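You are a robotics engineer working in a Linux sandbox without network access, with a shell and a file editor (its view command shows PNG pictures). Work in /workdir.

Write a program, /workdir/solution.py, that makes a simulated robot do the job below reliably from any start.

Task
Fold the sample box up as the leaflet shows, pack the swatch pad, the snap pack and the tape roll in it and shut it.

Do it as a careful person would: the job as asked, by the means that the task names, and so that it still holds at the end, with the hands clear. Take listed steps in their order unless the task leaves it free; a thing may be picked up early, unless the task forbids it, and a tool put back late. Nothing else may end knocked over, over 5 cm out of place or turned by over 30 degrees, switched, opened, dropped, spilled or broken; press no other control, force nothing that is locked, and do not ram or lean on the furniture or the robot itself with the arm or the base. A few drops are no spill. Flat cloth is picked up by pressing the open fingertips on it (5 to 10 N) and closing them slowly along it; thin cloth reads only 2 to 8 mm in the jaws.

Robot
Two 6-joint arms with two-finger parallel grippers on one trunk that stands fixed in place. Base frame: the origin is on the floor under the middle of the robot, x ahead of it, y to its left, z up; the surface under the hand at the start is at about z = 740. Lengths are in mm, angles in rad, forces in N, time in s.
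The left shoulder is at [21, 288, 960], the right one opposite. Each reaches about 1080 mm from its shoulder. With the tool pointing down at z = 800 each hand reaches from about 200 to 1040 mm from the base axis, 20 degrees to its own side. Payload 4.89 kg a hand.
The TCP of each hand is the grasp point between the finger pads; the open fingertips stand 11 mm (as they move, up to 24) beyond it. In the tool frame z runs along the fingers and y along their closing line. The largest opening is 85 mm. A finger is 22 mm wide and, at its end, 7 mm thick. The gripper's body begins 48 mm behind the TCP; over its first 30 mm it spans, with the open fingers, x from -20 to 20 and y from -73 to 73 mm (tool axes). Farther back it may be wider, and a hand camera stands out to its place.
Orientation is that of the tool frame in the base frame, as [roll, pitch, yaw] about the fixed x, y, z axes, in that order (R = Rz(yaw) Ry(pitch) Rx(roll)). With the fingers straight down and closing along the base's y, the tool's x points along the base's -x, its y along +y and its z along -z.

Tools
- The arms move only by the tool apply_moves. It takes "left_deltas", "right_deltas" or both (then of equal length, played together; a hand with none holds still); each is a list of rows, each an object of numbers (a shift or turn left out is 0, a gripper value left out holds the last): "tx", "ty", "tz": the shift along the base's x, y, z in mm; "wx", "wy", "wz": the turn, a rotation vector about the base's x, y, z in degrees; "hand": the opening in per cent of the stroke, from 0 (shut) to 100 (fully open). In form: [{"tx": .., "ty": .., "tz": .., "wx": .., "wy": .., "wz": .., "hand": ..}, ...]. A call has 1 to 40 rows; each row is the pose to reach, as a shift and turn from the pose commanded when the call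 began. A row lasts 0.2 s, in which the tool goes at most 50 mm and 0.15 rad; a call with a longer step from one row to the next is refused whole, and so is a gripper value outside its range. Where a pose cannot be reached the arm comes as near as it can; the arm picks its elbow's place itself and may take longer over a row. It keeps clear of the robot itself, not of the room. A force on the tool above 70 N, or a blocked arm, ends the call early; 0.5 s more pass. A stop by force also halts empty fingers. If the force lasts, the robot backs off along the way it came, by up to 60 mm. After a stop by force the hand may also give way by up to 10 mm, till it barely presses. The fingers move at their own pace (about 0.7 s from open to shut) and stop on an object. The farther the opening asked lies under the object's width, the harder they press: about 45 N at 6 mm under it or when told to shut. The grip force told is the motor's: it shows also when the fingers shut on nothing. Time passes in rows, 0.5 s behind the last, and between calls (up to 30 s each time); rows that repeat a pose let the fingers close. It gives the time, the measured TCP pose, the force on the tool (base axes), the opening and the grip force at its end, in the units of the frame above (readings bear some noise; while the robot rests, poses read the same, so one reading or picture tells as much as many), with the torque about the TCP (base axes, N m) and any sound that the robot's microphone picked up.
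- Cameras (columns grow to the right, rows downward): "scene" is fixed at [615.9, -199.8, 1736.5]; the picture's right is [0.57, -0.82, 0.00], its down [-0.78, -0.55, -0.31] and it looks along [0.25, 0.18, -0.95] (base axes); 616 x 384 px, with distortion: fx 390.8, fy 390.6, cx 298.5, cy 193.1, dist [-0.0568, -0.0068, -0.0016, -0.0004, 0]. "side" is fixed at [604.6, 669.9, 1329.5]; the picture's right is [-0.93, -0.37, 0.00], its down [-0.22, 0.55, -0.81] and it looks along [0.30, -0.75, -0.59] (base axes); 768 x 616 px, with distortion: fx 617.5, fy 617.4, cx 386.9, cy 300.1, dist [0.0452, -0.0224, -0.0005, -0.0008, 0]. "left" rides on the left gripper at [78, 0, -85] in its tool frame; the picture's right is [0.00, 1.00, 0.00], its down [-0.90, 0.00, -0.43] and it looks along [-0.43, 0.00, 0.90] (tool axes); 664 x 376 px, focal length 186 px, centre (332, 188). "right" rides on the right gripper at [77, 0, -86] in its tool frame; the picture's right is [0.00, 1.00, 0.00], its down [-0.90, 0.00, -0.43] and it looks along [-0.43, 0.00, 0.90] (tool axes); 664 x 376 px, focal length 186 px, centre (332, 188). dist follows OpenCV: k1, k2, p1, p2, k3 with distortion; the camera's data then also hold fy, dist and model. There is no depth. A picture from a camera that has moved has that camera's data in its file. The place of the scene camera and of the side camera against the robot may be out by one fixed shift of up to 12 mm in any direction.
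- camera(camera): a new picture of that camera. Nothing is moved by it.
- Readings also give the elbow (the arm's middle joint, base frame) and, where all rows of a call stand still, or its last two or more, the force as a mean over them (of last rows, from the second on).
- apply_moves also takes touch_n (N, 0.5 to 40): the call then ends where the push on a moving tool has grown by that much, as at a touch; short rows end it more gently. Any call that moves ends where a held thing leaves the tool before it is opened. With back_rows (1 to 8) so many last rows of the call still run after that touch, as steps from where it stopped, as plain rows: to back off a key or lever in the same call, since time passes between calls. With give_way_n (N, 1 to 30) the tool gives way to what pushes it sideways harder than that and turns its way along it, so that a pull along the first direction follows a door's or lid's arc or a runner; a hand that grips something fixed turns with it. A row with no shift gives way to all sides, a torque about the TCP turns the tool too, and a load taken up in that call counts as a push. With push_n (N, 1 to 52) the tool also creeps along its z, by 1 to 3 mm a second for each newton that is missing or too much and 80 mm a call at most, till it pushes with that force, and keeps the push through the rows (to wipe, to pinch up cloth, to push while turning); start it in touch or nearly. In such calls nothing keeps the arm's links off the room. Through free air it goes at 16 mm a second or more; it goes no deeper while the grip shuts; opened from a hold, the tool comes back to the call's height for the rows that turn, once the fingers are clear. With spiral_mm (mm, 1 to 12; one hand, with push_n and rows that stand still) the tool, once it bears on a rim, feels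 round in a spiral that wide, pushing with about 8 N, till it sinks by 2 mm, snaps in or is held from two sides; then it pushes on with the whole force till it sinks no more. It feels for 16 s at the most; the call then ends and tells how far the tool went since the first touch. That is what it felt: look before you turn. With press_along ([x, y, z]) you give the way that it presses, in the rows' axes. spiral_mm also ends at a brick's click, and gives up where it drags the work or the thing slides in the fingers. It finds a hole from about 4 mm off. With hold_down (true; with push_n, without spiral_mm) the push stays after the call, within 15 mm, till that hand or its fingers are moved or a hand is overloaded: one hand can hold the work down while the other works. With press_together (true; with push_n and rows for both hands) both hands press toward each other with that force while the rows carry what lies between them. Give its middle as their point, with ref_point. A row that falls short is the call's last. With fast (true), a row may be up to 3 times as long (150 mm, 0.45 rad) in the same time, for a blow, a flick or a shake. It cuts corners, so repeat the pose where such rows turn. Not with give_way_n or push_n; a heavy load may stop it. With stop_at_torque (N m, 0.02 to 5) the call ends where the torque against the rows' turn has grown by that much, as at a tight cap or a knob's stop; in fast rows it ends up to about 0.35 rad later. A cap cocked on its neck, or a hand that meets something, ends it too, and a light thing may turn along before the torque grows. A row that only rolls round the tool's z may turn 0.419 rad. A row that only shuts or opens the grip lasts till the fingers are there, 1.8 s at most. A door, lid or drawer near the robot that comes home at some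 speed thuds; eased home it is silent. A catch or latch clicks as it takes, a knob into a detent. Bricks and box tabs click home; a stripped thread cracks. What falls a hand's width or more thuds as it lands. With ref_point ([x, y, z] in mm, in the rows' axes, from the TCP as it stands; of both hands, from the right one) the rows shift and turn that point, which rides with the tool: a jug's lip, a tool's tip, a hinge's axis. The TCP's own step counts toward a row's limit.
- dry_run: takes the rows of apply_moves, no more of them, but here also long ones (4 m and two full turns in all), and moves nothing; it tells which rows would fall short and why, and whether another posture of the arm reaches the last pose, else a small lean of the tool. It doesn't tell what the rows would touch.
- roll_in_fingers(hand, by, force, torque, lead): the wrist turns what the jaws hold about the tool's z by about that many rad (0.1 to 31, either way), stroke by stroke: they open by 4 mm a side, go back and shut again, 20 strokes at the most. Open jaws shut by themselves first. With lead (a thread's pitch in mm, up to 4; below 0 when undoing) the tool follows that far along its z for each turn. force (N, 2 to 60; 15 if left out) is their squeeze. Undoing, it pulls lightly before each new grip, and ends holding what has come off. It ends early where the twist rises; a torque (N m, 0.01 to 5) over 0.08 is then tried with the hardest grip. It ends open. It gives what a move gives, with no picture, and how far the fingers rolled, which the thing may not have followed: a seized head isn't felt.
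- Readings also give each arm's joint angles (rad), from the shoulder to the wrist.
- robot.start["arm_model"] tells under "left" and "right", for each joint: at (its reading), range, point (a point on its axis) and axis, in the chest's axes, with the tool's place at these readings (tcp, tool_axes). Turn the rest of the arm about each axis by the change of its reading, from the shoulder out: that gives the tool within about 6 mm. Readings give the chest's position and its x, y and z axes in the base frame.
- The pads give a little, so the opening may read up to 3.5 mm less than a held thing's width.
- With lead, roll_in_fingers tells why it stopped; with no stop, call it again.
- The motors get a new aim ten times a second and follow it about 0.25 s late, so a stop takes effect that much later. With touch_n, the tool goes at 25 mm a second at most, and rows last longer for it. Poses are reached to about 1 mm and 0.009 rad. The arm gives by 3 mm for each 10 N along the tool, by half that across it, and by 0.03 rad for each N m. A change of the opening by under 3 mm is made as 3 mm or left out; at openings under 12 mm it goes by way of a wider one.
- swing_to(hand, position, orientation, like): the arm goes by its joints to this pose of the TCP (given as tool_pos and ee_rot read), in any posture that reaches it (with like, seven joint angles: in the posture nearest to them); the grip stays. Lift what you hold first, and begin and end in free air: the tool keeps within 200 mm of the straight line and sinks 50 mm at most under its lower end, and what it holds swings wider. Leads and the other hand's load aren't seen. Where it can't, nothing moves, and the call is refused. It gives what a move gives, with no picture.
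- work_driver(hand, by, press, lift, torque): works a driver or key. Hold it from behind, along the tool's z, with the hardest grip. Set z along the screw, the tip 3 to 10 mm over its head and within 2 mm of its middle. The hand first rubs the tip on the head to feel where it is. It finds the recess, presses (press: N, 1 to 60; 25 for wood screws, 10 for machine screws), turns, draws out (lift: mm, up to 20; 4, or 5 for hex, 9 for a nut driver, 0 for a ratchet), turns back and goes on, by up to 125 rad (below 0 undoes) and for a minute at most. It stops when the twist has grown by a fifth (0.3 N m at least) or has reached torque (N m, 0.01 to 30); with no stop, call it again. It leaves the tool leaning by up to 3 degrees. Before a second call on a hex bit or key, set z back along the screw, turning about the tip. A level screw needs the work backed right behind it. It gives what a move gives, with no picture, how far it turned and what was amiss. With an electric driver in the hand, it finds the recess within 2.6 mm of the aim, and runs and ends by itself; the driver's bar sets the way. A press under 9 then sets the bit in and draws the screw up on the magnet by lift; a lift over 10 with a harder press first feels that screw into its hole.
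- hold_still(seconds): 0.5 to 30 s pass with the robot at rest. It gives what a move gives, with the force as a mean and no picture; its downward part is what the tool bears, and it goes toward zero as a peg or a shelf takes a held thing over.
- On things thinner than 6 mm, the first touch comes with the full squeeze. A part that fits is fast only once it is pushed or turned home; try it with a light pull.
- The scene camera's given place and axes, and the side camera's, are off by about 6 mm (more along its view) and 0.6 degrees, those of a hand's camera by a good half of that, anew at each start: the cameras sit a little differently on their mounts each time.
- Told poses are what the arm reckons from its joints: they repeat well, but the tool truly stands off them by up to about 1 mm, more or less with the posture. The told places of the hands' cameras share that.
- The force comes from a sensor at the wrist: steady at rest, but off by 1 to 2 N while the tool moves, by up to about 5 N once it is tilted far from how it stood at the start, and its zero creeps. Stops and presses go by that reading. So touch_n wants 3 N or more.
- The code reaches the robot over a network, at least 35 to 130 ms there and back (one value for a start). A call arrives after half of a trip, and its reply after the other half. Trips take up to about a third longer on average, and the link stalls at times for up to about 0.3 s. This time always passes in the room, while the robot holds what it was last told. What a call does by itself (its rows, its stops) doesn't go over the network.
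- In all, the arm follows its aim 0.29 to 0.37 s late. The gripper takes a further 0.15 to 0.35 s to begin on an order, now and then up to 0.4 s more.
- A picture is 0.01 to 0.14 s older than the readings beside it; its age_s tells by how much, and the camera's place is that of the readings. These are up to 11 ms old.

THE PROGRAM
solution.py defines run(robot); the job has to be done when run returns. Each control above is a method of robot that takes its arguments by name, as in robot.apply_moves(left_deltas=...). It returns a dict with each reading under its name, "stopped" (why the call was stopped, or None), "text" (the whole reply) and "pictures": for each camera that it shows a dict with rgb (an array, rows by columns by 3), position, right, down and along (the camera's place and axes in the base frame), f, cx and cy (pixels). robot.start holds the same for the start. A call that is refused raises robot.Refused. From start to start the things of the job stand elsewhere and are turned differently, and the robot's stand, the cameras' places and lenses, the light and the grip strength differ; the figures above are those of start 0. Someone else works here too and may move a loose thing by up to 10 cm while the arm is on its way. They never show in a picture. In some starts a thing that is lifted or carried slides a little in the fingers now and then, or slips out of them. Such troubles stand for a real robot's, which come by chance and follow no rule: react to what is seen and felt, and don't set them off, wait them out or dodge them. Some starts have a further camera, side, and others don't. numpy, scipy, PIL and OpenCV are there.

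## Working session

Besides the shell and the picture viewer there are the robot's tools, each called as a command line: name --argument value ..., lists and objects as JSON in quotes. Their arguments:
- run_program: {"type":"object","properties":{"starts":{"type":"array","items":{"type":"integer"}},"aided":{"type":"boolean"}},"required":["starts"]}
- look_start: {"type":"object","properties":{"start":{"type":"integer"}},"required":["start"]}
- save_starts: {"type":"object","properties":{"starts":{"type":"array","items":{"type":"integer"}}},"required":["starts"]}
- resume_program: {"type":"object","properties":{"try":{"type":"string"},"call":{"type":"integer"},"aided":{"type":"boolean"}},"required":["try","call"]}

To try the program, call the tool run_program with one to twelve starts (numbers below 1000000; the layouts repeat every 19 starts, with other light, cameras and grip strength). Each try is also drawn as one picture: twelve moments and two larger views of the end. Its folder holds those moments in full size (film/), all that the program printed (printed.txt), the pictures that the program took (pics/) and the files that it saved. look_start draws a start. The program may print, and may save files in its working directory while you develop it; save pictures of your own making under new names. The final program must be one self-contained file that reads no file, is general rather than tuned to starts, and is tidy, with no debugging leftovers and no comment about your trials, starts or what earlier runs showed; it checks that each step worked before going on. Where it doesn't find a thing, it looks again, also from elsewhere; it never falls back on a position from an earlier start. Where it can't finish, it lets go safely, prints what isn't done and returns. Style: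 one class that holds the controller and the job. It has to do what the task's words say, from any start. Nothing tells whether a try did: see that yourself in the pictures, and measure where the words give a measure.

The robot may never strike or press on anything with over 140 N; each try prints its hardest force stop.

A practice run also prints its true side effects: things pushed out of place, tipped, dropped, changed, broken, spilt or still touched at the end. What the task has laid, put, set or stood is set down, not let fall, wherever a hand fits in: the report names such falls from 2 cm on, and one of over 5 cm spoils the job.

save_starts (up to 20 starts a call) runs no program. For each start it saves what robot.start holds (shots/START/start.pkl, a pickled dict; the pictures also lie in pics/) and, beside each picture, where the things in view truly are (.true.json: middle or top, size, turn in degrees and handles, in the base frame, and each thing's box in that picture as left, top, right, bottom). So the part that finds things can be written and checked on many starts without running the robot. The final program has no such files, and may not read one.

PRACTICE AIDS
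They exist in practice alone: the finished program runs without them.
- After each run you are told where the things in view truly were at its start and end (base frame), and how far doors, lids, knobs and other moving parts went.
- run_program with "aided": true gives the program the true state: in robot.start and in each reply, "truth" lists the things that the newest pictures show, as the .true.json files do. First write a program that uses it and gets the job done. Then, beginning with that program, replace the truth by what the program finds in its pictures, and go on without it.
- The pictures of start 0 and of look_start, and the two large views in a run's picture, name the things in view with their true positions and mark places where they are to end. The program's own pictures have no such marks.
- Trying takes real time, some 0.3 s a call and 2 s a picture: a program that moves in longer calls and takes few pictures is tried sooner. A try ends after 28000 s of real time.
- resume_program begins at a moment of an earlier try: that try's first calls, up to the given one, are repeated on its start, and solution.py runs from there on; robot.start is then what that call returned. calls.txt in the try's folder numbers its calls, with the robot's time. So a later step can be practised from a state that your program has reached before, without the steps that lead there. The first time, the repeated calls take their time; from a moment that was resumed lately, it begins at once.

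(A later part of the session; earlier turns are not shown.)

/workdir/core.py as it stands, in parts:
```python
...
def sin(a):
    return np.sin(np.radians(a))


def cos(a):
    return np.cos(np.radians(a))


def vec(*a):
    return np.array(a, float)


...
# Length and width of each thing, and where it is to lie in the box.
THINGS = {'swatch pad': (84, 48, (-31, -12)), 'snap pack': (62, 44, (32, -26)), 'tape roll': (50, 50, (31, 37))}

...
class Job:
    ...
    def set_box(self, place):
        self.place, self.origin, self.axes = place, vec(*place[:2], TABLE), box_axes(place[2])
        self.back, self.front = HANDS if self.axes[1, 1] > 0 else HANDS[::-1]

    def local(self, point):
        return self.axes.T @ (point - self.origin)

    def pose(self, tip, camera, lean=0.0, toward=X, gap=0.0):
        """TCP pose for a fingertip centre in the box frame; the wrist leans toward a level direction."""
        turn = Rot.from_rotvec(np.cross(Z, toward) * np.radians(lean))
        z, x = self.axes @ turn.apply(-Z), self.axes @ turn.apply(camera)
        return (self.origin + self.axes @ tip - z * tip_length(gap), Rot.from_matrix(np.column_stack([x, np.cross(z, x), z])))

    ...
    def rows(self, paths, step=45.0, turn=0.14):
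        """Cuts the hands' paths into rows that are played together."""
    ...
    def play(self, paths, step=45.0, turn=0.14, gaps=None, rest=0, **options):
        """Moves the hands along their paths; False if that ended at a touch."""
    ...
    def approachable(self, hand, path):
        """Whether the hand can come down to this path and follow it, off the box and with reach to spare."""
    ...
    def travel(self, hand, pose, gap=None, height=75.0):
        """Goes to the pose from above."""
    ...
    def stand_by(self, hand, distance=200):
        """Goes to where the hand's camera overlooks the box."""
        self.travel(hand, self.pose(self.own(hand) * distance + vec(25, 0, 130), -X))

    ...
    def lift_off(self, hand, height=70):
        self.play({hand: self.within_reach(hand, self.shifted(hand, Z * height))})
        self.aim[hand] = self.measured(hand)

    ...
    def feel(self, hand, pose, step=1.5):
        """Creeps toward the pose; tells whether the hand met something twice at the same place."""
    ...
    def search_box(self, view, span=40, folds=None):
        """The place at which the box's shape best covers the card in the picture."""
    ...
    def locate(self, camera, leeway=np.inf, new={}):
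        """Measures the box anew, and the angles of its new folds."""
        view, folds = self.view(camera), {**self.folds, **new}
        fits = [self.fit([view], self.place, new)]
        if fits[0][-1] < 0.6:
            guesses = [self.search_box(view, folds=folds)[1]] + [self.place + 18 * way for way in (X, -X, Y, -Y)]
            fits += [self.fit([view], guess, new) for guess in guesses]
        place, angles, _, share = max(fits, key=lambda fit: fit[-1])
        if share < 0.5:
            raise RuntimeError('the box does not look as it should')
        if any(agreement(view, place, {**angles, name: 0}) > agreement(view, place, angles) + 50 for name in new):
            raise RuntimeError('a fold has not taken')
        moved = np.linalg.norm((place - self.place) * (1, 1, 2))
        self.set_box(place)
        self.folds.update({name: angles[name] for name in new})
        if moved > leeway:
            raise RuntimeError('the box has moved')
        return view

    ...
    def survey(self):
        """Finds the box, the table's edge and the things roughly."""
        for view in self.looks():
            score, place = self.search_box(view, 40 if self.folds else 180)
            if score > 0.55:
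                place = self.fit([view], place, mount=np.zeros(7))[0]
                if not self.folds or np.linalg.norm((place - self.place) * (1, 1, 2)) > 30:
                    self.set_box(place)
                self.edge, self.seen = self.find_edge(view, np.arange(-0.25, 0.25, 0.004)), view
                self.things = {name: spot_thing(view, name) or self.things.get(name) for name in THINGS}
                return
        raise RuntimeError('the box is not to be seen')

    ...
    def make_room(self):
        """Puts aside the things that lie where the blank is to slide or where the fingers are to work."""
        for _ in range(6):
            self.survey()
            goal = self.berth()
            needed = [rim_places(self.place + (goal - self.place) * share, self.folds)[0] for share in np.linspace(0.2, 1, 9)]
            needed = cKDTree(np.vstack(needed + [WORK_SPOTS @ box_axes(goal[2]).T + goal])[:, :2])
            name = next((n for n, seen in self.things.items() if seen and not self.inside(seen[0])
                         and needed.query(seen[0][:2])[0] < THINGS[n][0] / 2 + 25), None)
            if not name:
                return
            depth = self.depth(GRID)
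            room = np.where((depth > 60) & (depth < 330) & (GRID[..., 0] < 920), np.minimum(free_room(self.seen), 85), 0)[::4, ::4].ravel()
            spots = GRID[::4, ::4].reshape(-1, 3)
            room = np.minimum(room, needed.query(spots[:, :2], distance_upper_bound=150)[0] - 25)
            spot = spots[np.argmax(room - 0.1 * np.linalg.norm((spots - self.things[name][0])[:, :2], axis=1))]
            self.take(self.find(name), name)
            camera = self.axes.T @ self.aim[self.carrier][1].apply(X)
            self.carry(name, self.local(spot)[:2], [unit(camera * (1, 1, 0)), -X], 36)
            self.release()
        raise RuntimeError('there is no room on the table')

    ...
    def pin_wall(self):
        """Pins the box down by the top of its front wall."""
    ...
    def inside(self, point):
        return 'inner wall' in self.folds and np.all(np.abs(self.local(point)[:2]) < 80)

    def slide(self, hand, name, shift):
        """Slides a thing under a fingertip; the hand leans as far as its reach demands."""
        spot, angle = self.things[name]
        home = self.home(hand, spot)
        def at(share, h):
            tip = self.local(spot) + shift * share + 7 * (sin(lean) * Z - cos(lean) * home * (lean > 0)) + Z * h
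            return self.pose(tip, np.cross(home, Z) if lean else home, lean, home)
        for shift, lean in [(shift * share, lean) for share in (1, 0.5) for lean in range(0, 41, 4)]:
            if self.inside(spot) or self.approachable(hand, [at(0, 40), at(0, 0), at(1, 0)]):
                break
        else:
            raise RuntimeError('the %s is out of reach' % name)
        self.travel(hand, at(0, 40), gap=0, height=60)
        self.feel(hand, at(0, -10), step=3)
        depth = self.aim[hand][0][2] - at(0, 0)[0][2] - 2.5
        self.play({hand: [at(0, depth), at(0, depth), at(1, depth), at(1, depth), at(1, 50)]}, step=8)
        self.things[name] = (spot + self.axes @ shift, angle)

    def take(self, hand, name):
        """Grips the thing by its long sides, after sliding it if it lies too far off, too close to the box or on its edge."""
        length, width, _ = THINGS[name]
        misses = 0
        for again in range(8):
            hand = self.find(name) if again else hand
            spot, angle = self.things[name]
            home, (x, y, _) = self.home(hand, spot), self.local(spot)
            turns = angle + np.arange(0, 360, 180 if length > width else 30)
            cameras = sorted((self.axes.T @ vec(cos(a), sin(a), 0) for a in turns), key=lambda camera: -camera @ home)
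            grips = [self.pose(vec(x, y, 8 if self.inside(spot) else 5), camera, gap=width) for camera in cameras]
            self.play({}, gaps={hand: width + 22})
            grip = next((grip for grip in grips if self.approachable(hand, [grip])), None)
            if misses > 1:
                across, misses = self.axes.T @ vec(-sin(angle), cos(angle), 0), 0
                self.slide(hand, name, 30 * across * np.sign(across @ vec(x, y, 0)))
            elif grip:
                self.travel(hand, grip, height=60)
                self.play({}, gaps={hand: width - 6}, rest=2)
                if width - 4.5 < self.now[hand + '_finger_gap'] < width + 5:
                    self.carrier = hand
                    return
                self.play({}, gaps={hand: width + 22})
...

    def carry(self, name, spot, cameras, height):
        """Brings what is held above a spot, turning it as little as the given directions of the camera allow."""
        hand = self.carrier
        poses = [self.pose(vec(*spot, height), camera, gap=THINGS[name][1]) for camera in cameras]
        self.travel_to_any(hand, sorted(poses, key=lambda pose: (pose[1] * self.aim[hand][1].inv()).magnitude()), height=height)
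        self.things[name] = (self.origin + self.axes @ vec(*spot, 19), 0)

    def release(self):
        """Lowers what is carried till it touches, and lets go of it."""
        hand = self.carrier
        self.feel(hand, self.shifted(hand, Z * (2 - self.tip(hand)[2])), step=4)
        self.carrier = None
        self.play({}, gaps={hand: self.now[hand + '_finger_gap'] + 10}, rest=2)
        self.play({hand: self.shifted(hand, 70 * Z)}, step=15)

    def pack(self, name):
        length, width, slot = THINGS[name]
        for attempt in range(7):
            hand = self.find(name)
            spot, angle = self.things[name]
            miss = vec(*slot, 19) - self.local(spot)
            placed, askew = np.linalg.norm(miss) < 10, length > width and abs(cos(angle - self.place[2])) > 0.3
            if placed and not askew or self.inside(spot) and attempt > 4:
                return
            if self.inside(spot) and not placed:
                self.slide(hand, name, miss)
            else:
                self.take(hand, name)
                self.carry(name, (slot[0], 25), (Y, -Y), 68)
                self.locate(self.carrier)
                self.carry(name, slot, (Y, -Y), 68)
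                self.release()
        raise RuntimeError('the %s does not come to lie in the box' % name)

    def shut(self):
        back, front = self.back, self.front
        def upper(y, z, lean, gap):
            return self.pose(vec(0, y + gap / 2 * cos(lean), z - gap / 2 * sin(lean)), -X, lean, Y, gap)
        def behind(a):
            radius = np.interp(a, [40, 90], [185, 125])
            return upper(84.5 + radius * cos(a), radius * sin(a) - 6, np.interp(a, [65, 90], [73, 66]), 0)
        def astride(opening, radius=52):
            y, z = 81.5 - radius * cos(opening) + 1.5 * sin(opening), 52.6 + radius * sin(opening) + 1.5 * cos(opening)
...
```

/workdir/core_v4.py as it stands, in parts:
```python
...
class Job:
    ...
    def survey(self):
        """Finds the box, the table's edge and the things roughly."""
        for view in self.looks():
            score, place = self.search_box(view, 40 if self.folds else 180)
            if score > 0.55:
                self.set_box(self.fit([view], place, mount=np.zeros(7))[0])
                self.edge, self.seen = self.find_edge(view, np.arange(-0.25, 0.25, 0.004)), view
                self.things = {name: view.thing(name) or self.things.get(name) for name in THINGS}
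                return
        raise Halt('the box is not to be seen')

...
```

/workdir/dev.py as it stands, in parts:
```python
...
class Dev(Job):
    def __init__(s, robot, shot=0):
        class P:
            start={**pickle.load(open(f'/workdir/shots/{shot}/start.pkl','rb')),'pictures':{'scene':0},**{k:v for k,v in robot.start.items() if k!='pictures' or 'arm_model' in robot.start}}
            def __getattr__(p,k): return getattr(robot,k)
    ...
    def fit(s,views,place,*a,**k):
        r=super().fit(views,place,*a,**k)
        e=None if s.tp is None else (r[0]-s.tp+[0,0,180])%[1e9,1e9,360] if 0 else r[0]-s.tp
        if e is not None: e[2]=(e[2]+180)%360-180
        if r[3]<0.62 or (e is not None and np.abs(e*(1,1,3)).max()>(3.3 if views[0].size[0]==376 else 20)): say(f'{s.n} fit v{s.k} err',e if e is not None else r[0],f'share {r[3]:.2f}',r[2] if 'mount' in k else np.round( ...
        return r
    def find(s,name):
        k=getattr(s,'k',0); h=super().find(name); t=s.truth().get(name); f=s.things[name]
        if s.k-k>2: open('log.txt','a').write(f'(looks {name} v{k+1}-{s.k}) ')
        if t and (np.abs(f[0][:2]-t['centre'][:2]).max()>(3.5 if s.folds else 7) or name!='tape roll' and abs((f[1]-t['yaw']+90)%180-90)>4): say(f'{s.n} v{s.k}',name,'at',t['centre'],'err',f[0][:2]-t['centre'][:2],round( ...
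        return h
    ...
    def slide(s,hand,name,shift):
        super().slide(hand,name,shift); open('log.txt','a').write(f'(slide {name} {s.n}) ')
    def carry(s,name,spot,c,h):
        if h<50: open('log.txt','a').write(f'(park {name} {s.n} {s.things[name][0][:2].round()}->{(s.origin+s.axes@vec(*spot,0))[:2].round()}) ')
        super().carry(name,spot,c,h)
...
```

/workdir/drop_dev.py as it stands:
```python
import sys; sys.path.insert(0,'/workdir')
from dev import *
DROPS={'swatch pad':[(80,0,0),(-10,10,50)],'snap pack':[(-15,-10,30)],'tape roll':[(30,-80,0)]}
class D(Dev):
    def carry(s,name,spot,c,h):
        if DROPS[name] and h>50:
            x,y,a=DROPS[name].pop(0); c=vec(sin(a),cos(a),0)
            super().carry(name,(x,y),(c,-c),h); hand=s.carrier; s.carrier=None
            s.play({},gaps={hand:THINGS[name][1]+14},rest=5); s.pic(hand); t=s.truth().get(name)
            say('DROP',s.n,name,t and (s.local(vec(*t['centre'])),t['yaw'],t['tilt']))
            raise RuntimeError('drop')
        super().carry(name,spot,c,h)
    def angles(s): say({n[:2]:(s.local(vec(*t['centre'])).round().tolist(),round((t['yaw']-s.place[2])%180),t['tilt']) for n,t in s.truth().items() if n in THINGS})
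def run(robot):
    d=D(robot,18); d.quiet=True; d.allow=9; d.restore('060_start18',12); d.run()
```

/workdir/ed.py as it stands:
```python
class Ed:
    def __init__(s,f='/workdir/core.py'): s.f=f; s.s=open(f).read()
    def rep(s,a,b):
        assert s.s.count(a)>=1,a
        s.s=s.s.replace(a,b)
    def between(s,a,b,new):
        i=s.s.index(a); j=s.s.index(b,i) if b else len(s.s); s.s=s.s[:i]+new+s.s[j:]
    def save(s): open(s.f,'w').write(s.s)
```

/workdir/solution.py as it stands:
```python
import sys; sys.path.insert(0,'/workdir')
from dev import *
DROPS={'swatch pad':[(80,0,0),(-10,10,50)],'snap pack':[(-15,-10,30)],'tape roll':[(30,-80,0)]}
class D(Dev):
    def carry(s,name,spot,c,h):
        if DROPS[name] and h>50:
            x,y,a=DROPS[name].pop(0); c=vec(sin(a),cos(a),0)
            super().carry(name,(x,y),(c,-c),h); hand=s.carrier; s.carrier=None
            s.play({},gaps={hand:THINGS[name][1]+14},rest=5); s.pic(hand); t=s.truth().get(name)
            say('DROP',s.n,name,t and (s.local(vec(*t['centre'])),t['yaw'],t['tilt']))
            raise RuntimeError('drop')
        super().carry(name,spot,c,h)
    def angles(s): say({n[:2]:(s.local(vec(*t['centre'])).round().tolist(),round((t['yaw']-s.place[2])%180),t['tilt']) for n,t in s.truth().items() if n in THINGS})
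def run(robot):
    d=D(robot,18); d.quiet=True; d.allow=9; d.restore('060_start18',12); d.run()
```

View /workdir/runs/062_start18/film.png

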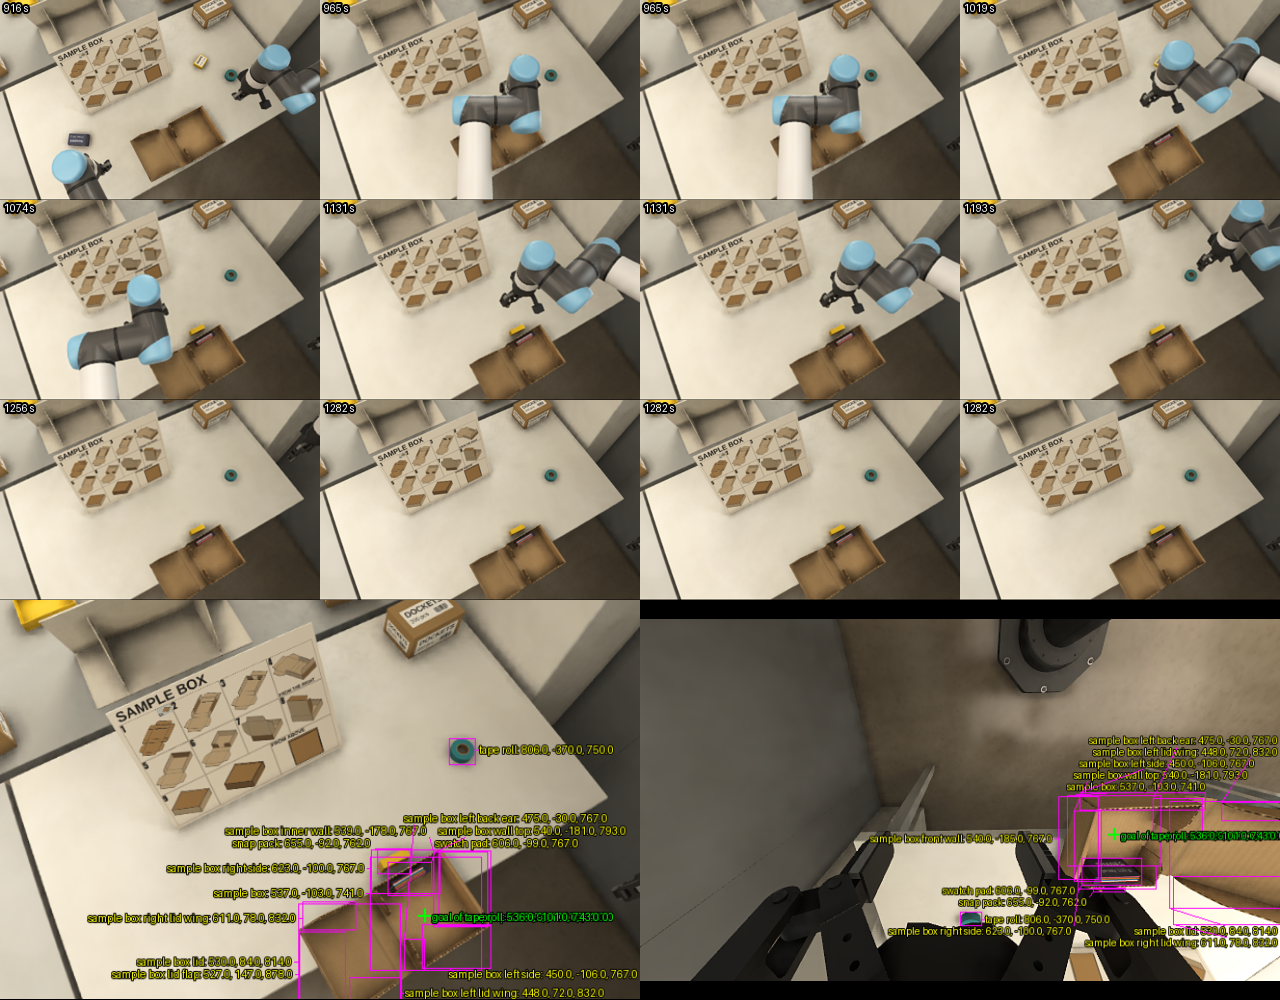

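```bash
cd /workdir && grep -l "left the tool" runs/0[45-6]*/full.txt | tr '\n' ' '; for r in runs/049_start5 runs/057_start7 runs/060_start16; do echo; echo == $r; n=$(grep -n "left the tool" $r/full.txt | tail -1 | cut -d: -f1); sed 's/ [lr]\[[^]]*\]F\[[^]]*\]//' $r/full.txt | sed -n "$((n-4)),$((n+2))p" | cut -c1-200; sed -n "$((n-4)),$((n+1))p" $r/calls.txt | cut -c1-100; done
```

```text
runs/041_start5/full.txt runs/049_start5/full.txt runs/052_start13/full.txt runs/052_start9/full.txt runs/054_start0/full.txt runs/054_start13/full.txt runs/055_start1/full.txt runs/055_start2/full.txt runs/055_start3/full.txt runs/055_start4/full.txt runs/055_start6/full.txt runs/055_start7/full.txt runs/057_start10/full.txt runs/057_start11/full.txt runs/057_start12/full.txt runs/057_start2/full.txt runs/057_start7/full.txt runs/060_start14/full.txt runs/060_start15/full.txt runs/060_start16/full.txt runs/060_start17/full.txt runs/060_start18/full.txt 
== runs/049_start5
419 L[254 415 47]F[0 0 1]g70
420 L[254 416 9]F[0 0 0]g70
421 L[254 416 4]F[0 0 0]g48
422 L[254 416 70]F[0 -1 -1]g48
423 L[190 416 69]F[0 0 0]g41 STOP stopped in row 9 (left hand): the held thing left the tool; the commanded pose is now the measured one
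419 1017.0 s apply_moves
420 1019.3 s apply_moves
421 1022.2 s apply_moves
422 1024.1 s apply_moves
423 1026.6 s apply_moves

== runs/057_start7
424 R[153 -494 48]F[0 0 -1]g72
425 R[153 -494 10]F[0 0 -1]g72
426 R[153 -494 5]F[0 0 -1]g52/31N
427 R[153 -494 72]F[0 0 -2]g52/31N
428 R[49 -43 70]F[0 -1 -2]g44 STOP stopped in row 13 (right hand): the held thing left the tool; the commanded pose is now the measured one
429 L[-272 461 186]F[0 -1 -1]g58
430 R[49 -44 130]F[0 0 -2]g44
424 1046.8 s apply_moves
425 1049.2 s apply_moves
426 1051.9 s apply_moves
427 1054.0 s apply_moves
428 1057.3 s apply_moves
429 1058.4 s apply_moves

== runs/060_start16
560 R[0 -99 98]F[0 -1 0] box(0,-4,-0.3) Flap=58
561 R[0 -74 73]F[1 -4 1] Flap=102 BW=86 Lid=73
562 R[1 -77 60]F[-1 -3 1] Flap=100 Lid=78 Lbe=92
563 L[0 57 50]F[0 0 2]g64 Flap=103 Lbe=90 Rbe=90
564 L[1 57 49]F[0 0 -1]g60 Lid=82 STOP stopped in row 2 (left hand): the held thing left the tool; the commanded pose is now the measured one
565 L[0 57 49]F[0 1 6]g60
566 R[0 -46 112]F[0 -1 0] box(1,-2,-0.1) Lid=85 Flap=92
560 1195.3 s apply_moves
561 1198.3 s apply_moves
562 1199.9 s apply_moves
563 1201.4 s apply_moves
564 1203.2 s apply_moves
565 1204.2 s apply_moves
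```

```bash
cd /workdir && cat runs/060_start16/log.txt | cut -c1-250;  r=runs/060_start16; n=$(grep -n "left the tool" $r/full.txt | tail -2 | head -1| cut -d: -f1); sed 's/ [lr]\[[^]]*\]F\[[^]]*\]//' $r/full.txt | sed -n "$((n-4)),$((n+42))p" | cut -c1-130; cat runs/057_start7/log.txt | cut -c1-250; sed 's/ [lr]\[[^]]*\]F\[[^]]*\]//' runs/057_start7/full.txt | sed -n 431,462p | cut -c1-100
```

```text
(park swatch pad 10 [679. 343.]->[620. 438.]) dd#0@0  (peels 2) #1@87 Ls82~84 (peels 4) #2@121 Rs82~84 #3@172 Lfe85,Rfe85~86~86 (peels 2) #4@207 IW3,WT56~62 (peels 2) #5@232 FW35~34 #6@253 ~90 #7@277 Lbe96,Rbe93~96~96 (peels 4) #8@304 Rw92~93 (peels 
ANG IW=89 WT=90 FW=89 Lfe=90 Rfe=90 Ls=89 Rs=89 Lw=89 Flap=54 BW=36 Lbe=95 Rw=92 Rbe=93
[[ 0.4 2. -0.1] 0.62]#12@463  [[-0.3 0. -0.1] 0.59][[-41.4 -3.2 -0.5] 0.24]!! step 13 from 486 at 497 Halt('the box does not look as it should') [('pack', 986), ('locate', 552)]
ANG IW=89 WT=90 FW=89 Lfe=90 Rfe=90 Ls=89 Rs=89 Lw=89 Flap=54 BW=36 Lbe=95 Rw=92 Rbe=93
#13@509  (slide tape roll 520) [[-0.2 -1.3 -0.3] 0.77]#14@512  #15@542 Flap87,BW88,Lbe89,Lid93,Rbe89~90 end 577 1248.2
ANG IW=89 WT=90 FW=89 Lfe=90 Rfe=90 Ls=89 Rs=89 Lw=89 Flap=87 BW=88 Lbe=89 Lid=93 Rw=91 Rbe=89
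451 L[-4 522 47]F[0 -1 0]g70
452 L[-4 522 9]F[-1 0 0]g70
453 L[-4 522 4]F[-1 0 0]g48/24N
454 L[-4 522 70]F[-1 0 -1]g48/24N
455 L[155 522 69]F[-1 -1 -1]g41 STOP stopped in row 9 (left hand): the held thing left the tool; the commanded pose is now the mea
456 L[155 522 130]F[-1 0 0]g41
457 R[-300 -296 182]F[0 0 -1]
458 L[-231 502 177]F[0 0 -1]g41
459 hold
460 camescene
461 R[25 -200 129]F[-1 0 0] box(-7,1,-0.3)
462 hold box(-7,1,-0.3)
463 cameright box(-7,1,-0.3)
464 R[-300 -295 175]F[0 0 0]
465 L[155 510 107]F[-1 -1 0]g85
466 hold
467 cameleft
468 L[107 521 48]F[0 -1 0]g70
469 L[106 521 10]F[-1 0 0]g70
470 L[106 521 5]F[-1 0 0]g48/25N
471 L[106 521 71]F[0 0 -1]g48/25N
472 L[-31 -12 71]F[0 -1 -1]g48/25N
473 L[-31 -12 68]F[0 -1 -1]g48/25N
474 hold
475 cameleft
476 L[-32 -14 71]F[-1 -1 -1]g48/24N box(-1,-2,0.1)
477 L[-31 -12 71]F[-1 -1 -1]g48/24N box(-1,-2,0.1)
478 L[-31 -12 68]F[0 -1 -1]g48/25N box(-1,-2,0.1)
479 L[-31 -12 8]F[0 -1 1]g48/24N box(-1,-2,0.3) STOP touch
480 L[-31 -12 8]F[0 0 1]g48/25N box(-0,-2,0.3) STOP touch
481 L[-31 -12 10]F[0 -1 0]g58 box(-0,-2,0.3)
482 L[-31 -12 79]F[0 -1 -1]g58 box(-0,-2,0.3)
483 L[-236 499 180]F[0 -1 -1]g58 box(-0,-2,0.2)
484 R[10 7 107]F[-1 -1 0]g85 box(-0,-2,0.3)
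485 hold box(-0,-2,0.3)
486 cameright box(-0,-2,0.3)
487 R[242 -194 106]F[-1 -1 0]g85 box(-0,-2,0.2)
488 hold box(-0,-2,0.2)
489 cameright box(-0,-2,0.2)
490 R[250 -184 46]F[0 -1 0]g66 box(-0,-2,0.2)
491 R[250 -184 9]F[0 0 1]g66 box(-0,-2,0.2)
492 R[250 -184 4]F[0 -1 1]g43/24N box(-0,-2,0.2)
493 R[250 -184 70]F[-1 0 -1]g43/24N box(-0,-2,0.2)
494 R[32 -26 69]F[0 -1 0]g43/24N box(-0,-2,0.3)
495 R[32 -26 67]F[0 -1 0]g43/24N box(-0,-2,0.3)
496 hold box(-0,-2,0.3)
497 cameright box(-0,-2,0.3)
dd#0@0  #1@70 Ls82~84 (peels 3) #2@96 Rs82~83 #3@139 Lfe86,Rfe85~86~86 #4@174 IW3,WT57~63 #5@191 FW35~34 #6@204 ~90 #7@228 Lbe96,Rbe94~96~96 #8@255 Rw91~92 #9@281 Lw90~92 #10@308 Flap56~58 #11@335 BW36~37 (slide swatch pad 366) (slide swatch pad 375)
ANG Lfe=90 Ls=89 IW=89 WT=90 FW=89 Lbe=96 BW=36 Flap=56 Rw=91 Lw=90 Rbe=94 Rs=89 Rfe=90
433 fit v46 err [ 7.5 25.5 -0.1] share 0.86 of 343 [ 0.1 -0.7 -6.4 -0.  -0.1  0.   0.3]
436 fit v47 err [ 1.3  9.7 -0.3] share 0.33 of 154 [90 91 89 89 89 90 90 96 96 92 92 58 37]
[[-1. -3. -0.4] 0.73]#14@436  #15@457 Lbe90,BW88,Flap87,Lid93,Rbe90~90 end 491 1198.7
ANG Lfe=90 Ls=89 IW=89 WT=90 FW=89 Lbe=90 BW=88 Flap=87 Lid=93 Rw=91 Lw=90 Rbe=90 Rs=89 Rfe=90
431 R[-208 -336 178]F[0 0 -1]g44
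432 hold
433 camescene
434 R[25 -199 132]F[0 -1 -1]g44 box(-6,-26,-0.0)
435 hold box(-6,-26,-0.0)
436 cameright box(-6,-26,-0.0)
437 R[123 -132 107]F[0 0 -1]g85
438 hold
439 cameright
440 R[74 -160 49]F[0 0 -1]g72
441 R[74 -161 11]F[0 0 -1]g72
442 R[74 -161 6]F[0 0 -1]g54/28N
443 R[74 -160 72]F[0 0 -2]g54/28N
444 R[31 37 72]F[0 0 -1]g54/28N
445 R[31 37 69]F[0 0 -1]g54/27N
446 hold
447 cameright
448 R[32 41 72]F[0 0 -2]g54/27N box(1,3,0.4)
449 R[31 37 72]F[0 0 -1]g54/27N box(1,3,0.4)
450 R[31 37 69]F[-1 0 -1]g54/27N box(1,3,0.4)
451 R[31 37 9]F[0 0 0]g54/28N box(1,3,0.4) STOP touch
452 R[31 37 9]F[0 0 0]g54/27N box(1,3,0.4) STOP touch
453 R[31 37 12]F[0 0 -1]g64 box(1,3,0.4)
454 R[31 37 82]F[0 0 -2]g64 box(1,3,0.4)
455 R[68 64 107]F[0 0 -1]g85 box(1,3,0.4)
456 hold box(1,3,0.4)
457 cameright box(1,3,0.4)
458 R[25 -200 143]F[0 0 -1]g85 box(1,3,0.4)
459 L[25 400 134]F[-1 0 0]g58 box(1,3,0.3)
460 hold box(1,3,0.3)
461 cameright box(1,3,0.3)
462 R[0 -72 77]F[0 0 -1]
```

```bash
cd /workdir && python3 - <<'E'
from ed import Ed
e=Ed()
e.rep("""            guesses = [self.search_box(view, folds=folds)[1]] + [self.place + 18 * way for way in (X, -X, Y, -Y)]
            fits += [self.fit([view], guess, new) for guess in guesses]
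""","""            guesses = [self.place + (x, y, 0) for x in (-20, 0, 20) for y in (-20, 0, 20) if x or y]
            fits += [self.fit([view], guess, new) for guess in guesses + [self.search_box(view, folds=folds)[1]]]
""")
e.rep("""                place = self.fit([view], place, mount=np.zeros(7))[0]
                if not self.folds or np.linalg.norm((place - self.place) * (1, 1, 2)) > 30:
                    self.set_box(place)
""","""                self.set_box(self.fit([view], place, mount=np.zeros(7))[0])
""")
e.between("    def slide(self, hand, name, shift):","    def carry(self",'''    def slide(self, hand, name, shift):
        """Slides a thing under a fingertip, leaning as far as reach demands; the box is held if the thing lies in it."""
        spot, angle = self.things[name]
        home, inside = self.home(hand, spot), self.inside(spot)
        def at(share, h):
            tip = self.local(spot) + shift * share + 7 * (sin(lean) * Z - cos(lean) * home * (lean > 0)) + Z * h
            return self.pose(tip, np.cross(home, Z) if lean and not inside else home, lean, home)
        if inside:
            hand, home = self.back, Y
            self.stand_by(hand, 400)
            self.pin_wall()
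        for shift, lean in [(shift * share, lean) for share in (1, 0.5) for lean in range(8 * inside, 41, 4)]:
            if self.approachable(hand, [at(0, 45), at(0, 45 * inside), at(1, 45 * inside)]):
                break
        else:
            raise RuntimeError('the %s is out of reach' % name)
        self.travel(hand, at(0, 45), gap=0, height=60)
        self.feel(hand, at(0, -10), step=3)
        depth = self.aim[hand][0][2] - at(0, 0)[0][2] - 2.5
        self.play({hand: [at(0, depth), at(0, depth), at(1, depth), at(1, depth), at(1, 50)]}, step=8)
        self.things[name] = (spot + self.axes @ shift, angle)
        if inside:
            self.stand_by(hand, 400)
            self.lift_off(self.front)

    def take(self, hand, name):
        """Grips the thing by its long sides, after sliding it if it lies too far off, too close to the box or on its edge."""
        length, width, slot = THINGS[name]
        misses = 0
        for again in range(8):
            hand = self.find(name) if again else hand
            spot, angle = self.things[name]
            home, (x, y, _), inside = self.home(hand, spot), self.local(spot), self.inside(spot)
            opening, height = (width + 14, 8) if inside else (width + 22, 5)
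            turns = angle + np.arange(0, 360, 180 if length > width else 30)
            cameras = sorted((self.axes.T @ vec(cos(a), sin(a), 0) for a in turns), key=lambda camera: -camera @ home)
            grips = [self.pose(vec(x, y, height), camera, gap=width) for camera in cameras]
            self.play({}, gaps={hand: opening})
            grip = next((grip for grip in grips if self.approachable(hand, [grip])), None)
            if grip and misses < 2:
                self.travel(hand, (grip[0] + 55 * Z, grip[1]), height=60)
                if self.play({hand: grip}, step=5, touch_n=8):
                    self.play({}, gaps={hand: width - 6}, rest=2)
                    if width - 4.5 < self.now[hand + '_finger_gap'] < width + 5:
                        self.carrier = hand
                        return True
                    self.play({}, gaps={hand: opening})
                misses += 1
                continue
            if inside:
                shift = vec(slot[0] * 0.7 - x, slot[1] * 0.7 - y, 0)
            elif grip:
                across = self.axes.T @ vec(-sin(angle), cos(angle), 0)
                shift = 30 * across * np.sign(across @ vec(x, y, 0))
            else:
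                shift = 70 * home if x > 170 or not -170 < y < 300 else -40 * Y if y < -85 else 40 * X
            self.slide(hand, name, shift)
            misses = 0
        return False

''')
e.between("    def pack(self, name):","    def shut(self",'''    def pack(self, name):
        slot, hand = THINGS[name][2], self.find(name)
        for _ in range(3):
            if not self.take(hand, name):
                break
            self.carry(name, (slot[0], 25), (Y, -Y), 68)
            self.locate(self.carrier)
            self.carry(name, slot, (Y, -Y), 68)
            self.release()
            hand = self.find(name)
            if np.linalg.norm(self.local(self.things[name][0])[:2] - slot) < 12:
                break
        if not self.inside(self.things[name][0]):
            raise RuntimeError('it does not come to lie in the box')

''')
e.rep("""            self.take(self.find(name), name)
            camera =""","""            if not self.take(self.find(name), name):
                break
            camera =""")
e.rep("return 'inner wall' in self.folds and np.all(np.abs(self.local(point)[:2]) < 80)","return 'inner wall' in self.folds and bool(np.abs(self.local(point)[:2]).max() < 80)")
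e.save()
e=Ed('dev.py')
e.rep("if k!='pictures' or 'arm_model' in robot.start}}","if k!='pictures' or 'scene' in v}}")
e.save()
E
```

```text
(no output)
```

resume_program --try "060_start18" --call 430 --aided true

```text
start 18: the program ran to its end; ended at 1630 s after 322 calls; force stops 0; side effects: trim swatches was dropped, not set down; swatch pad was let fall 6 cm into its place; snap pack was let fall 3 cm into its place; picture: runs/063_start18/film.png
truly, at the start (base frame, mm): sample box middle [738.0, -57.0, 741.0], turned 1.0 degrees; swatch pad middle [846.0, 361.0, 749.0], turned 60.0 degrees; sample box inside top [738.0, -56.0, 743.0], turned 1.0 degrees; snap pack middle [933.0, -284.0, 749.0], turned -60.0 degrees; tape roll middle [806.0, -370.0, 750.0], turned 26.0 degrees; sample box left lid wing middle [633.0, 154.0, 741.0], turned to 0.0 degrees (shut 90.0, open 0.0); sample box lid flap middle [734.0, 249.0, 741.0], turned to 0.0 degrees (shut 90.0, open 0.0); sample box lid middle [735.0, 152.0, 741.0], turned to 0.0 degrees (shut 90.0, open 0.0); sample box left front ear middle [627.0, -166.0, 741.0], turned to -0.0 degrees (shut 90.0, open 0.0); sample box left back ear middle [624.0, 48.0, 741.0], turned to 0.0 degrees (shut 90.0, open 0.0); sample box inner wall middle [740.0, -222.0, 741.0], turned to -0.0 degrees (shut 90.0, open 0.0); sample box wall top middle [739.0, -193.0, 741.0], turned to -0.0 degrees (shut 90.0, open 0.0); sample box front wall middle [739.0, -165.0, 741.0], turned to -0.0 degrees (shut 90.0, open 0.0); sample box right lid wing middle [837.0, 157.0, 741.0], turned to 0.0 degrees (shut 90.0, open 0.0); sample box back wall middle [736.0, 50.0, 741.0], turned to -0.0 degrees (shut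 90.0, open 0.0); sample box left side middle [626.0, -59.0, 741.0], turned to 0.0 degrees (shut 90.0, open 0.0)
truly, at the end (base frame, mm): sample box middle [644.0, -77.0, 741.0], turned 1.0 degrees; swatch pad middle [612.0, -90.0, 752.0], turned 91.0 degrees; sample box inside top [644.0, -75.0, 743.0], turned 1.0 degrees; snap pack middle [665.0, -98.0, 752.0], turned -88.0 degrees; tape roll middle [675.0, -38.0, 762.0], turned 128.0 degrees; sample box wall top middle [646.0, -155.0, 793.0], turned to 90.4 degrees (shut 90.0, open 0.0); sample box front wall middle [646.0, -159.0, 767.0], turned to 89.4 degrees (shut 90.0, open 0.0); sample box lid flap middle [646.0, -147.0, 772.0], turned to 87.3 degrees (shut 90.0, open 0.0); sample box inner wall middle [646.0, -151.0, 767.0], turned to 88.8 degrees (shut 90.0, open 0.0); sample box lid middle [644.0, -70.0, 793.0], turned to 92.3 degrees (shut 90.0, open 0.0); sample box right lid wing middle [726.0, -71.0, 773.0], turned to 91.2 degrees (shut 90.0, open 0.0); sample box right side middle [731.0, -75.0, 767.0], turned to 89.2 degrees (shut 90.0, open 0.0); sample box left lid wing middle [562.0, -75.0, 773.0], turned to 89.6 degrees (shut 90.0, open 0.0); sample box left side middle [557.0, -78.0, 767.0], turned to 89.2 degrees (shut 90.0, open 0.0); sample box right back ear middle [701.0, 3.0, 767.0], turned to 89.4 degrees (shut 90.0, open 0.0); sample box back wall middle [643.0, 6.0, 767.0], turned to 87.5 degrees (shut 90.0, open 0.0)
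truly, parts that move: sample box left lid wing turns from 90 (shut) to 0 (open) degrees: 0 at the start, 0 to 89.6 on the way, 89.6 at the end; sample box lid flap turns from 90 (shut) to 0 (open) degrees: 0 at the start, 0 to 103.5 on the way, 87.3 at the end; sample box lid turns from 90 (shut) to 0 (open) degrees: 0 at the start, -0.9 to 92.3 on the way, 92.3 at the end; sample box left front ear turns from 90 (shut) to 0 (open) degrees: -0 at the start, -0 to 89.6 on the way, 89.6 at the end; sample box left back ear turns from 90 (shut) to 0 (open) degrees: 0 at the start, 0 to 96.6 on the way, 89.4 at the end; sample box inner wall turns from 90 (shut) to 0 (open) degrees: -0 at the start, -0 to 88.9 on the way, 88.8 at the end; sample box wall top turns from 90 (shut) to 0 (open) degrees: -0 at the start, -0 to 90.4 on the way, 90.4 at the end; sample box front wall turns from 90 (shut) to 0 (open) degrees: -0 at the start, -0 to 89.9 on the way, 89.4 at the end
Could not pack the swatch pad: drop.
Could not pack the swatch pad: drop.
Could not pack the snap pack: drop.
Could not pack the tape roll: drop.
The box is folded, packed and shut.
```

```bash
cd /workdir && ./L 1 | cut -c1-220
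```

```text
=== 063_start18
(looks swatch pad v1-3) DROP 474 swatch pad (array([68.2,  1.8, 27. ]), 90.0, 90)
!! step 12 from 454 at 474 RuntimeError('drop') [('pack', 997), ('carry', 11)]
{'sw': ([68.0, 2.0, 27.0], 88, 90), 'sn': ([287.0, -214.0, 9.0], 118, 0), 'ta': ([157.0, -297.0, 10.0], 24, 0)}
486 v6 swatch pad at [709.0, -74.0, 767.0] err [7.6 0.5] -6
(slide swatch pad 502) (slide swatch pad 525) DROP 538 swatch pad (array([-9. ,  9.7, 12. ]), 41.0, 180)
!! step 12 from 483 at 538 RuntimeError('drop') [('pack', 997), ('carry', 11)]
{'sw': ([-9.0, 10.0, 12.0], 39, 180), 'sn': ([287.0, -216.0, 9.0], 118, 0), 'ta': ([157.0, -298.0, 10.0], 24, 0)}
#12@546  DROP 581 snap pack (array([-18.5,  -9.8,  31. ]), -118.0, 0)
!! step 13 from 568 at 581 RuntimeError('drop') [('pack', 997), ('carry', 11)]
{'sw': ([-32.0, -12.0, 12.0], 90, 180), 'sn': ([-18.0, -10.0, 31.0], 60, 0), 'ta': ([157.0, -299.0, 10.0], 24, 0)}
(slide snap pack 623) 627 v21 snap pack at [655.0, -85.0, 763.0] err [1.2 3.6] 1
(slide snap pack 657) (slide snap pack 677) (slide snap pack 697) #13@590  DROP 711 tape roll (array([ -10.8, -232. ,   10. ]), -156.0, 0)
!! step 14 from 697 at 711 RuntimeError('drop') [('pack', 997), ('carry', 11)]
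{'sw': ([-29.0, -11.0, 12.0], 89, 180), 'sn': ([22.0, -19.0, 12.0], 91, 0), 'ta': ([-11.0, -232.0, 10.0], 22, 0)}
#14@719  #15@742 Rbe89,Lbe89,BW88,Flap87,Lid92~89 end 776 1629.8
{'sw': ([-32.0, -13.0, 12.0], 90, 180), 'sn': ([21.0, -22.0, 12.0], 91, 0), 'ta': ([32.0, 38.0, 22.0], 127, 21)}
```

```bash
cd /workdir && python3 - <<'E'
from ed import Ed
e=Ed()
e.rep("shift = vec(slot[0] * 0.7 - x, slot[1] * 0.7 - y, 0)","shift = vec(slot[0] - x, slot[1] - y, 0)")
e.rep("(50, 50, (31, 37))","(50, 50, (31, 38))")
e.save()
e=Ed('drop_dev.py')
e.between("DROPS=","class D","DROPS={'swatch pad':[(93,0,0)],'snap pack':[(0,-87,90),(60,-10,20)],'tape roll':[(92,0,0),(80,30,0)]}\n")
e.save()
E
cp drop_dev.py solution.py
```

```text
(no output)
```

resume_program --try "060_start18" --call 430 --aided true

```text
start 18: the program ran to its end; ended at 2048 s after 482 calls; force stops 0; side effects: snap pack was let fall 4 cm into its place; tape roll was let fall 4 cm into its place; picture: runs/064_start18/film.png
truly, at the start (base frame, mm): sample box middle [738.0, -57.0, 741.0], turned 1.0 degrees; swatch pad middle [846.0, 361.0, 749.0], turned 60.0 degrees; sample box inside top [738.0, -56.0, 743.0], turned 1.0 degrees; snap pack middle [933.0, -284.0, 749.0], turned -60.0 degrees; tape roll middle [806.0, -370.0, 750.0], turned 26.0 degrees; sample box left lid wing middle [633.0, 154.0, 741.0], turned to 0.0 degrees (shut 90.0, open 0.0); sample box lid flap middle [734.0, 249.0, 741.0], turned to 0.0 degrees (shut 90.0, open 0.0); sample box lid middle [735.0, 152.0, 741.0], turned to 0.0 degrees (shut 90.0, open 0.0); sample box left front ear middle [627.0, -166.0, 741.0], turned to -0.0 degrees (shut 90.0, open 0.0); sample box left back ear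 middle [624.0, 48.0, 741.0], turned to 0.0 degrees (shut 90.0, open 0.0); sample box inner wall middle [740.0, -222.0, 741.0], turned to -0.0 degrees (shut 90.0, open 0.0); sample box wall top middle [739.0, -193.0, 741.0], turned to -0.0 degrees (shut 90.0, open 0.0); sample box front wall middle [739.0, -165.0, 741.0], turned to -0.0 degrees (shut 90.0, open 0.0); sample box right lid wing middle [837.0, 157.0, 741.0], turned to 0.0 degrees (shut 90.0, open 0.0); sample box back wall middle [736.0, 50.0, 741.0], turned to -0.0 degrees (shut 90.0, open 0.0); sample box left side middle [626.0, -59.0, 741.0], turned to 0.0 degrees (shut 90.0, open 0.0)
truly, at the end (base frame, mm): sample box middle [648.0, -76.0, 741.0], turned 1.0 degrees; swatch pad middle [617.0, -89.0, 752.0], turned 92.0 degrees; sample box inside top [648.0, -74.0, 743.0], turned 1.0 degrees; snap pack middle [677.0, -102.0, 752.0], turned 89.0 degrees; tape roll middle [674.0, -39.0, 753.0], turned -126.0 degrees; sample box wall top middle [650.0, -154.0, 793.0], turned to 90.3 degrees (shut 90.0, open 0.0); sample box front wall middle [650.0, -158.0, 767.0], turned to 89.4 degrees (shut 90.0, open 0.0); sample box inner wall middle [650.0, -151.0, 767.0], turned to 88.9 degrees (shut 90.0, open 0.0); sample box lid flap middle [650.0, -146.0, 771.0], turned to 87.1 degrees (shut 90.0, open 0.0); sample box lid middle [648.0, -69.0, 792.0], turned to 92.6 degrees (shut 90.0, open 0.0); sample box right lid wing middle [730.0, -70.0, 773.0], turned to 91.2 degrees (shut 90.0, open 0.0); sample box right side middle [735.0, -74.0, 767.0], turned to 89.3 degrees (shut 90.0, open 0.0); sample box left lid wing middle [566.0, -74.0, 773.0], turned to 89.5 degrees (shut 90.0, open 0.0); sample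 box left side middle [561.0, -78.0, 767.0], turned to 89.3 degrees (shut 90.0, open 0.0); sample box right back ear middle [705.0, 4.0, 767.0], turned to 89.5 degrees (shut 90.0, open 0.0); sample box back wall middle [646.0, 7.0, 767.0], turned to 87.5 degrees (shut 90.0, open 0.0)
truly, parts that move: sample box left lid wing turns from 90 (shut) to 0 (open) degrees: 0 at the start, 0 to 89.6 on the way, 89.5 at the end; sample box lid flap turns from 90 (shut) to 0 (open) degrees: 0 at the start, 0 to 100.3 on the way, 87.1 at the end; sample box lid turns from 90 (shut) to 0 (open) degrees: 0 at the start, -2.3 to 92.6 on the way, 92.6 at the end; sample box left front ear turns from 90 (shut) to 0 (open) degrees: -0 at the start, -0 to 89.6 on the way, 89.6 at the end; sample box left back ear turns from 90 (shut) to 0 (open) degrees: 0 at the start, 0 to 96.6 on the way, 89.5 at the end; sample box inner wall turns from 90 (shut) to 0 (open) degrees: -0 at the start, -0 to 88.9 on the way, 88.9 at the end; sample box wall top turns from 90 (shut) to 0 (open) degrees: -0 at the start, -0 to 90.3 on the way, 90.3 at the end; sample box front wall turns from 90 (shut) to 0 (open) degrees: -0 at the start, -0 to 89.7 on the way, 89.4 at the end
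Could not pack the swatch pad: drop.
Could not pack the snap pack: drop.
Could not pack the snap pack: drop.
Could not pack the tape roll: it slipped out of the hand.
Could not pack the tape roll: drop.
The box is folded, packed and shut.
```

```bash
cd /workdir && ./L 1 | cut -c1-220
```

```text
=== 064_start18
(looks swatch pad v1-3) DROP 474 swatch pad (array([137.1,  -4.1,   9. ]), 87.0, 180)
!! step 12 from 454 at 474 RuntimeError('drop') [('pack', 997), ('carry', 11)]
{'sw': ([137.0, -4.0, 9.0], 85, 180), 'sn': ([287.0, -214.0, 9.0], 118, 0), 'ta': ([157.0, -297.0, 10.0], 24, 0)}
(slide swatch pad 491) #12@483  DROP 528 snap pack (array([   6.5, -138.8,    9. ]), -12.0, 180)
!! step 13 from 515 at 528 RuntimeError('drop') [('pack', 997), ('carry', 11)]
{'sw': ([-30.0, -13.0, 12.0], 91, 180), 'sn': ([7.0, -139.0, 9.0], 167, 180), 'ta': ([158.0, -296.0, 10.0], 25, 0)}
(slide snap pack 544) DROP 558 snap pack (array([57.1, -3.1, 25. ]), 79.0, 136)
!! step 13 from 536 at 558 RuntimeError('drop') [('pack', 997), ('carry', 11)]
{'sw': ([-30.0, -13.0, 12.0], 91, 180), 'sn': ([57.0, -3.0, 25.0], 78, 136), 'ta': ([158.0, -297.0, 10.0], 25, 0)}
(slide snap pack 586) (slide snap pack 606) (slide snap pack 626) (slide snap pack 646) (slide snap pack 666) (slide snap pack 686) (slide snap pack 706) (slide snap pack 726) #13@567 BW32,Flap50 !! step 14 from 726 at 7
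{'sw': ([-27.0, -12.0, 12.0], 91, 180), 'sn': ([32.0, -26.0, 12.0], 88, 180), 'ta': ([158.0, -299.0, 10.0], 33, 0)}
DROP 757 tape roll (array([68.8, 28.2, 29. ]), -89.0, 90)
!! step 14 from 744 at 757 RuntimeError('drop') [('pack', 997), ('carry', 11)]
{'sw': ([-30.0, -13.0, 12.0], 90, 180), 'sn': ([29.0, -27.0, 12.0], 87, 180), 'ta': ([69.0, 28.0, 29.0], 89, 90)}
(slide tape roll 785) (slide tape roll 805) (slide tape roll 825) (slide tape roll 845) (slide tape roll 865) (slide tape roll 885) #14@766  #15@899 Rbe90,Lbe90,BW88,Flap87,Lid93~89 end 936 2047.7
{'sw': ([-31.0, -12.0, 12.0], 91, 180), 'sn': ([28.0, -27.0, 12.0], 88, 180), 'ta': ([27.0, 37.0, 13.0], 53, 180)}
```

```bash
cd /workdir && ./FL 117 134 064; ./FL 273 283 064; grep -n "BW=\|Flap=" runs/064*/full.txt | head -12 | cut -c1-150
```

```text
571 R[109 9 98]F[0 0 0]g58
572 L[25 400 135]F[0 0 1]g62
573 R[0 -72 78]F[2 0 -1]
574 R[0 -72 67]F[2 0 -1]
575 R[1 -72 58]F[2 -1 -1] STOP touch
576 R[1 -73 57]F[-3 -1 26]
577 L[25 401 220]F[0 -1 0]g62
578 L[60 -7 215]F[1 0 1]
579 L[61 -7 65]F[0 -1 2]
580 L[60 -7 24]F[0 0 1] STOP touch
581 L[61 -7 24]F[1 0 2] STOP touch
582 L[31 -33 69]F[-1 1 0]
583 L[32 -32 150]F[0 0 0]
584 L[24 401 149]F[1 0 0] Flap=50 BW=32 Lid=-2
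585 L[25 400 130]F[1 -1 1]
586 R[0 -72 115]F[2 1 -2]
587 L[-229 484 176]F[1 0 0]
588 R[73 -7 107]F[0 1 0]g85
727 L[-229 484 176]F[1 0 1] box(4,1,-0.1)
728 R[216 -304 106]F[1 1 0]g85 box(4,1,-0.1)
729 hold box(4,1,-0.1)
730 cameright box(4,1,-0.1)
731 R[216 -304 102]F[1 1 0]g72 box(4,1,-0.1)
732 R[157 -297 68]F[1 1 0]g72 box(4,1,-0.1)
733 R[158 -297 65]F[1 0 0]g72 box(4,1,-0.1)
734 R[158 -297 10]F[1 1 0]g72 box(4,1,-0.1)
735 R[158 -297 6]F[1 1 1]g54/25N box(4,1,-0.1)
736 R[158 -297 69]F[1 0 0]g44 box(4,1,-0.1) STOP stopped in row 5 (right hand): the held thing left the tool; the commanded pose is now the measured one
737 L[-229 484 181]F[1 0 1] box(4,1,-0.1)
1:455 L[-228 483 176]F[0 0 1]g30 WT=90 FW=89 IW=89 Rs=89 Ls=89 Rbe=94 Lbe=97 BW=35 Flap=55 Lw=90 Rw=92
130:584 L[24 401 149]F[1 0 0] r[2 -73 57]F[-3 -1 27] Flap=50 BW=32 Lid=-2
457:911 L[-1 84 119]F[-1 3 3] r[0 -72 58]F[-4 0 29] box(2,-0,-0.4) Lid=5 BW=87
458:912 L[-1 71 64]F[-1 3 6]g74 r[0 -72 58]F[-3 0 29] box(2,-0,-0.4) BW=91 Lid=27
464:918 l[-1 59 51]F[1 1 4]g66 R[0 -99 98]F[2 0 -1] box(2,-4,-0.3) Flap=52
465:919 l[-1 59 50]F[0 4 3]g66 R[0 -74 73]F[3 -3 0] Flap=100 BW=86 Lid=74
466:920 l[-1 59 50]F[1 3 2]g66 R[0 -77 60]F[2 -3 0] Flap=98 Lid=79 Lbe=91 Rbe=91
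467:921 L[0 57 50]F[0 3 6]g64 Flap=100
468:922 L[0 57 49]F[0 3 3]g61 box(2,-0,-0.4) Flap=98 Lid=82 Lbe=90 Rbe=89 STOP stopped in row 2 (left hand): the held thing left the tool; the command
470:924 R[0 -101 61]F[2 1 -1] box(2,-1,-0.3) Flap=92 Lid=84 STOP stopped in row 4 (left hand): the held thing left the tool; the commanded pose is now
472:926 R[0 -50 56]F[2 1 0] box(2,-1,-0.4) Flap=87 Lid=92
```

```bash
cd /workdir && python3 - <<'E'
from ed import Ed
e=Ed()
e.rep("rows = self.rows({hand: way})[hand][len(self.rows({hand: [start]})[hand]):]","rows = self.rows({hand: way}, 22)[hand][len(self.rows({hand: [start]}, 22)[hand]) + 1:]")
e.rep("grip = next((grip for grip in grips if self.approachable(hand, [grip])), None)","grip = next(((p, r) for p, r in grips if self.approachable(hand, [(p + 30 * Z * inside, r)])), None)")
e.save()
E
cat t15.py | head -50; nproc
```

```text
from mock import *
import copy
L=pickle.load(open('layouts.pkl','rb'))
class M(Mock):
    def hold_still(s,**a): return s.now
    def apply_moves(s,**a):
        o=super().apply_moves(**a); o['stopped']=None
        for h in HANDS:
            if h+'_deltas' in a and s.w and abs(o[h+'_finger_gap']-(s.w-6))<.1: o[h+'_finger_gap']=s.w
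        return o
class J(Job):
    def report(s,*a): pass
    def view(s,c):
        return None
    def locate(s,*a,**k): pass
    def slide(s,*a): s.slid+=1; super().slide(*a)
F={('side',1):90,('side',-1):90,'front wall':90,'wall top':90,'inner wall':90,'back wall':37,'flap':56,('wing',1):90,('wing',-1):90,**{('ear',a,b):90 for a in(1,-1) for b in (1,-1)}}
rng=np.random.default_rng(1)
for i,l in enumerate(L):
  for n in THINGS:
    for k in range(1):
        r=M(i); r.w=THINGS[n][1]; j=J(r); j.edge=l['edge']; j.set_box(l['true']); j.set_box(j.berth()); j.folds=F; j.slid=0
        p,a=l['things'][n]; d=rng.uniform(0,360); p=p+(k>0)*100*vec(cos(d),sin(d),0)
        lp=j.local(p)
        if j.depth(p)<30 or abs(lp[0])<125 and -125<lp[1]<200: continue
        j.things={n:(p,a)}; core.spot_thing=lambda v,n,near=None: j.things[n]
        try:
            j.stand_by(j.front); j.stand_by(j.back,400); j.pack(n)
            if j.slid>2: print(i,n,k,p[:2],'slid',j.slid)
        except Halt as e:
            import traceback
            print(i,n,k,p[:2],lp[:2],j.slid,e,[(x.name) for x in traceback.extract_tb(e.__traceback__)[2:]],flush=True)
2
```

```bash
cd /workdir && sed -i 's/\[hand\]) + 1:\]/[hand]):]/' core.py && grep -n "22)\[hand\]" core.py && sed -i 's/except Halt/except RuntimeError/' t15.py && (time timeout 570 python3 t15.py) 2>&1 | tail -20
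```

```text
437:                    rows = self.rows({hand: way}, 22)[hand][len(self.rows({hand: [start]}, 22)[hand]):]

real	2m23.932s
user	2m20.846s
sys	0m0.164s
```

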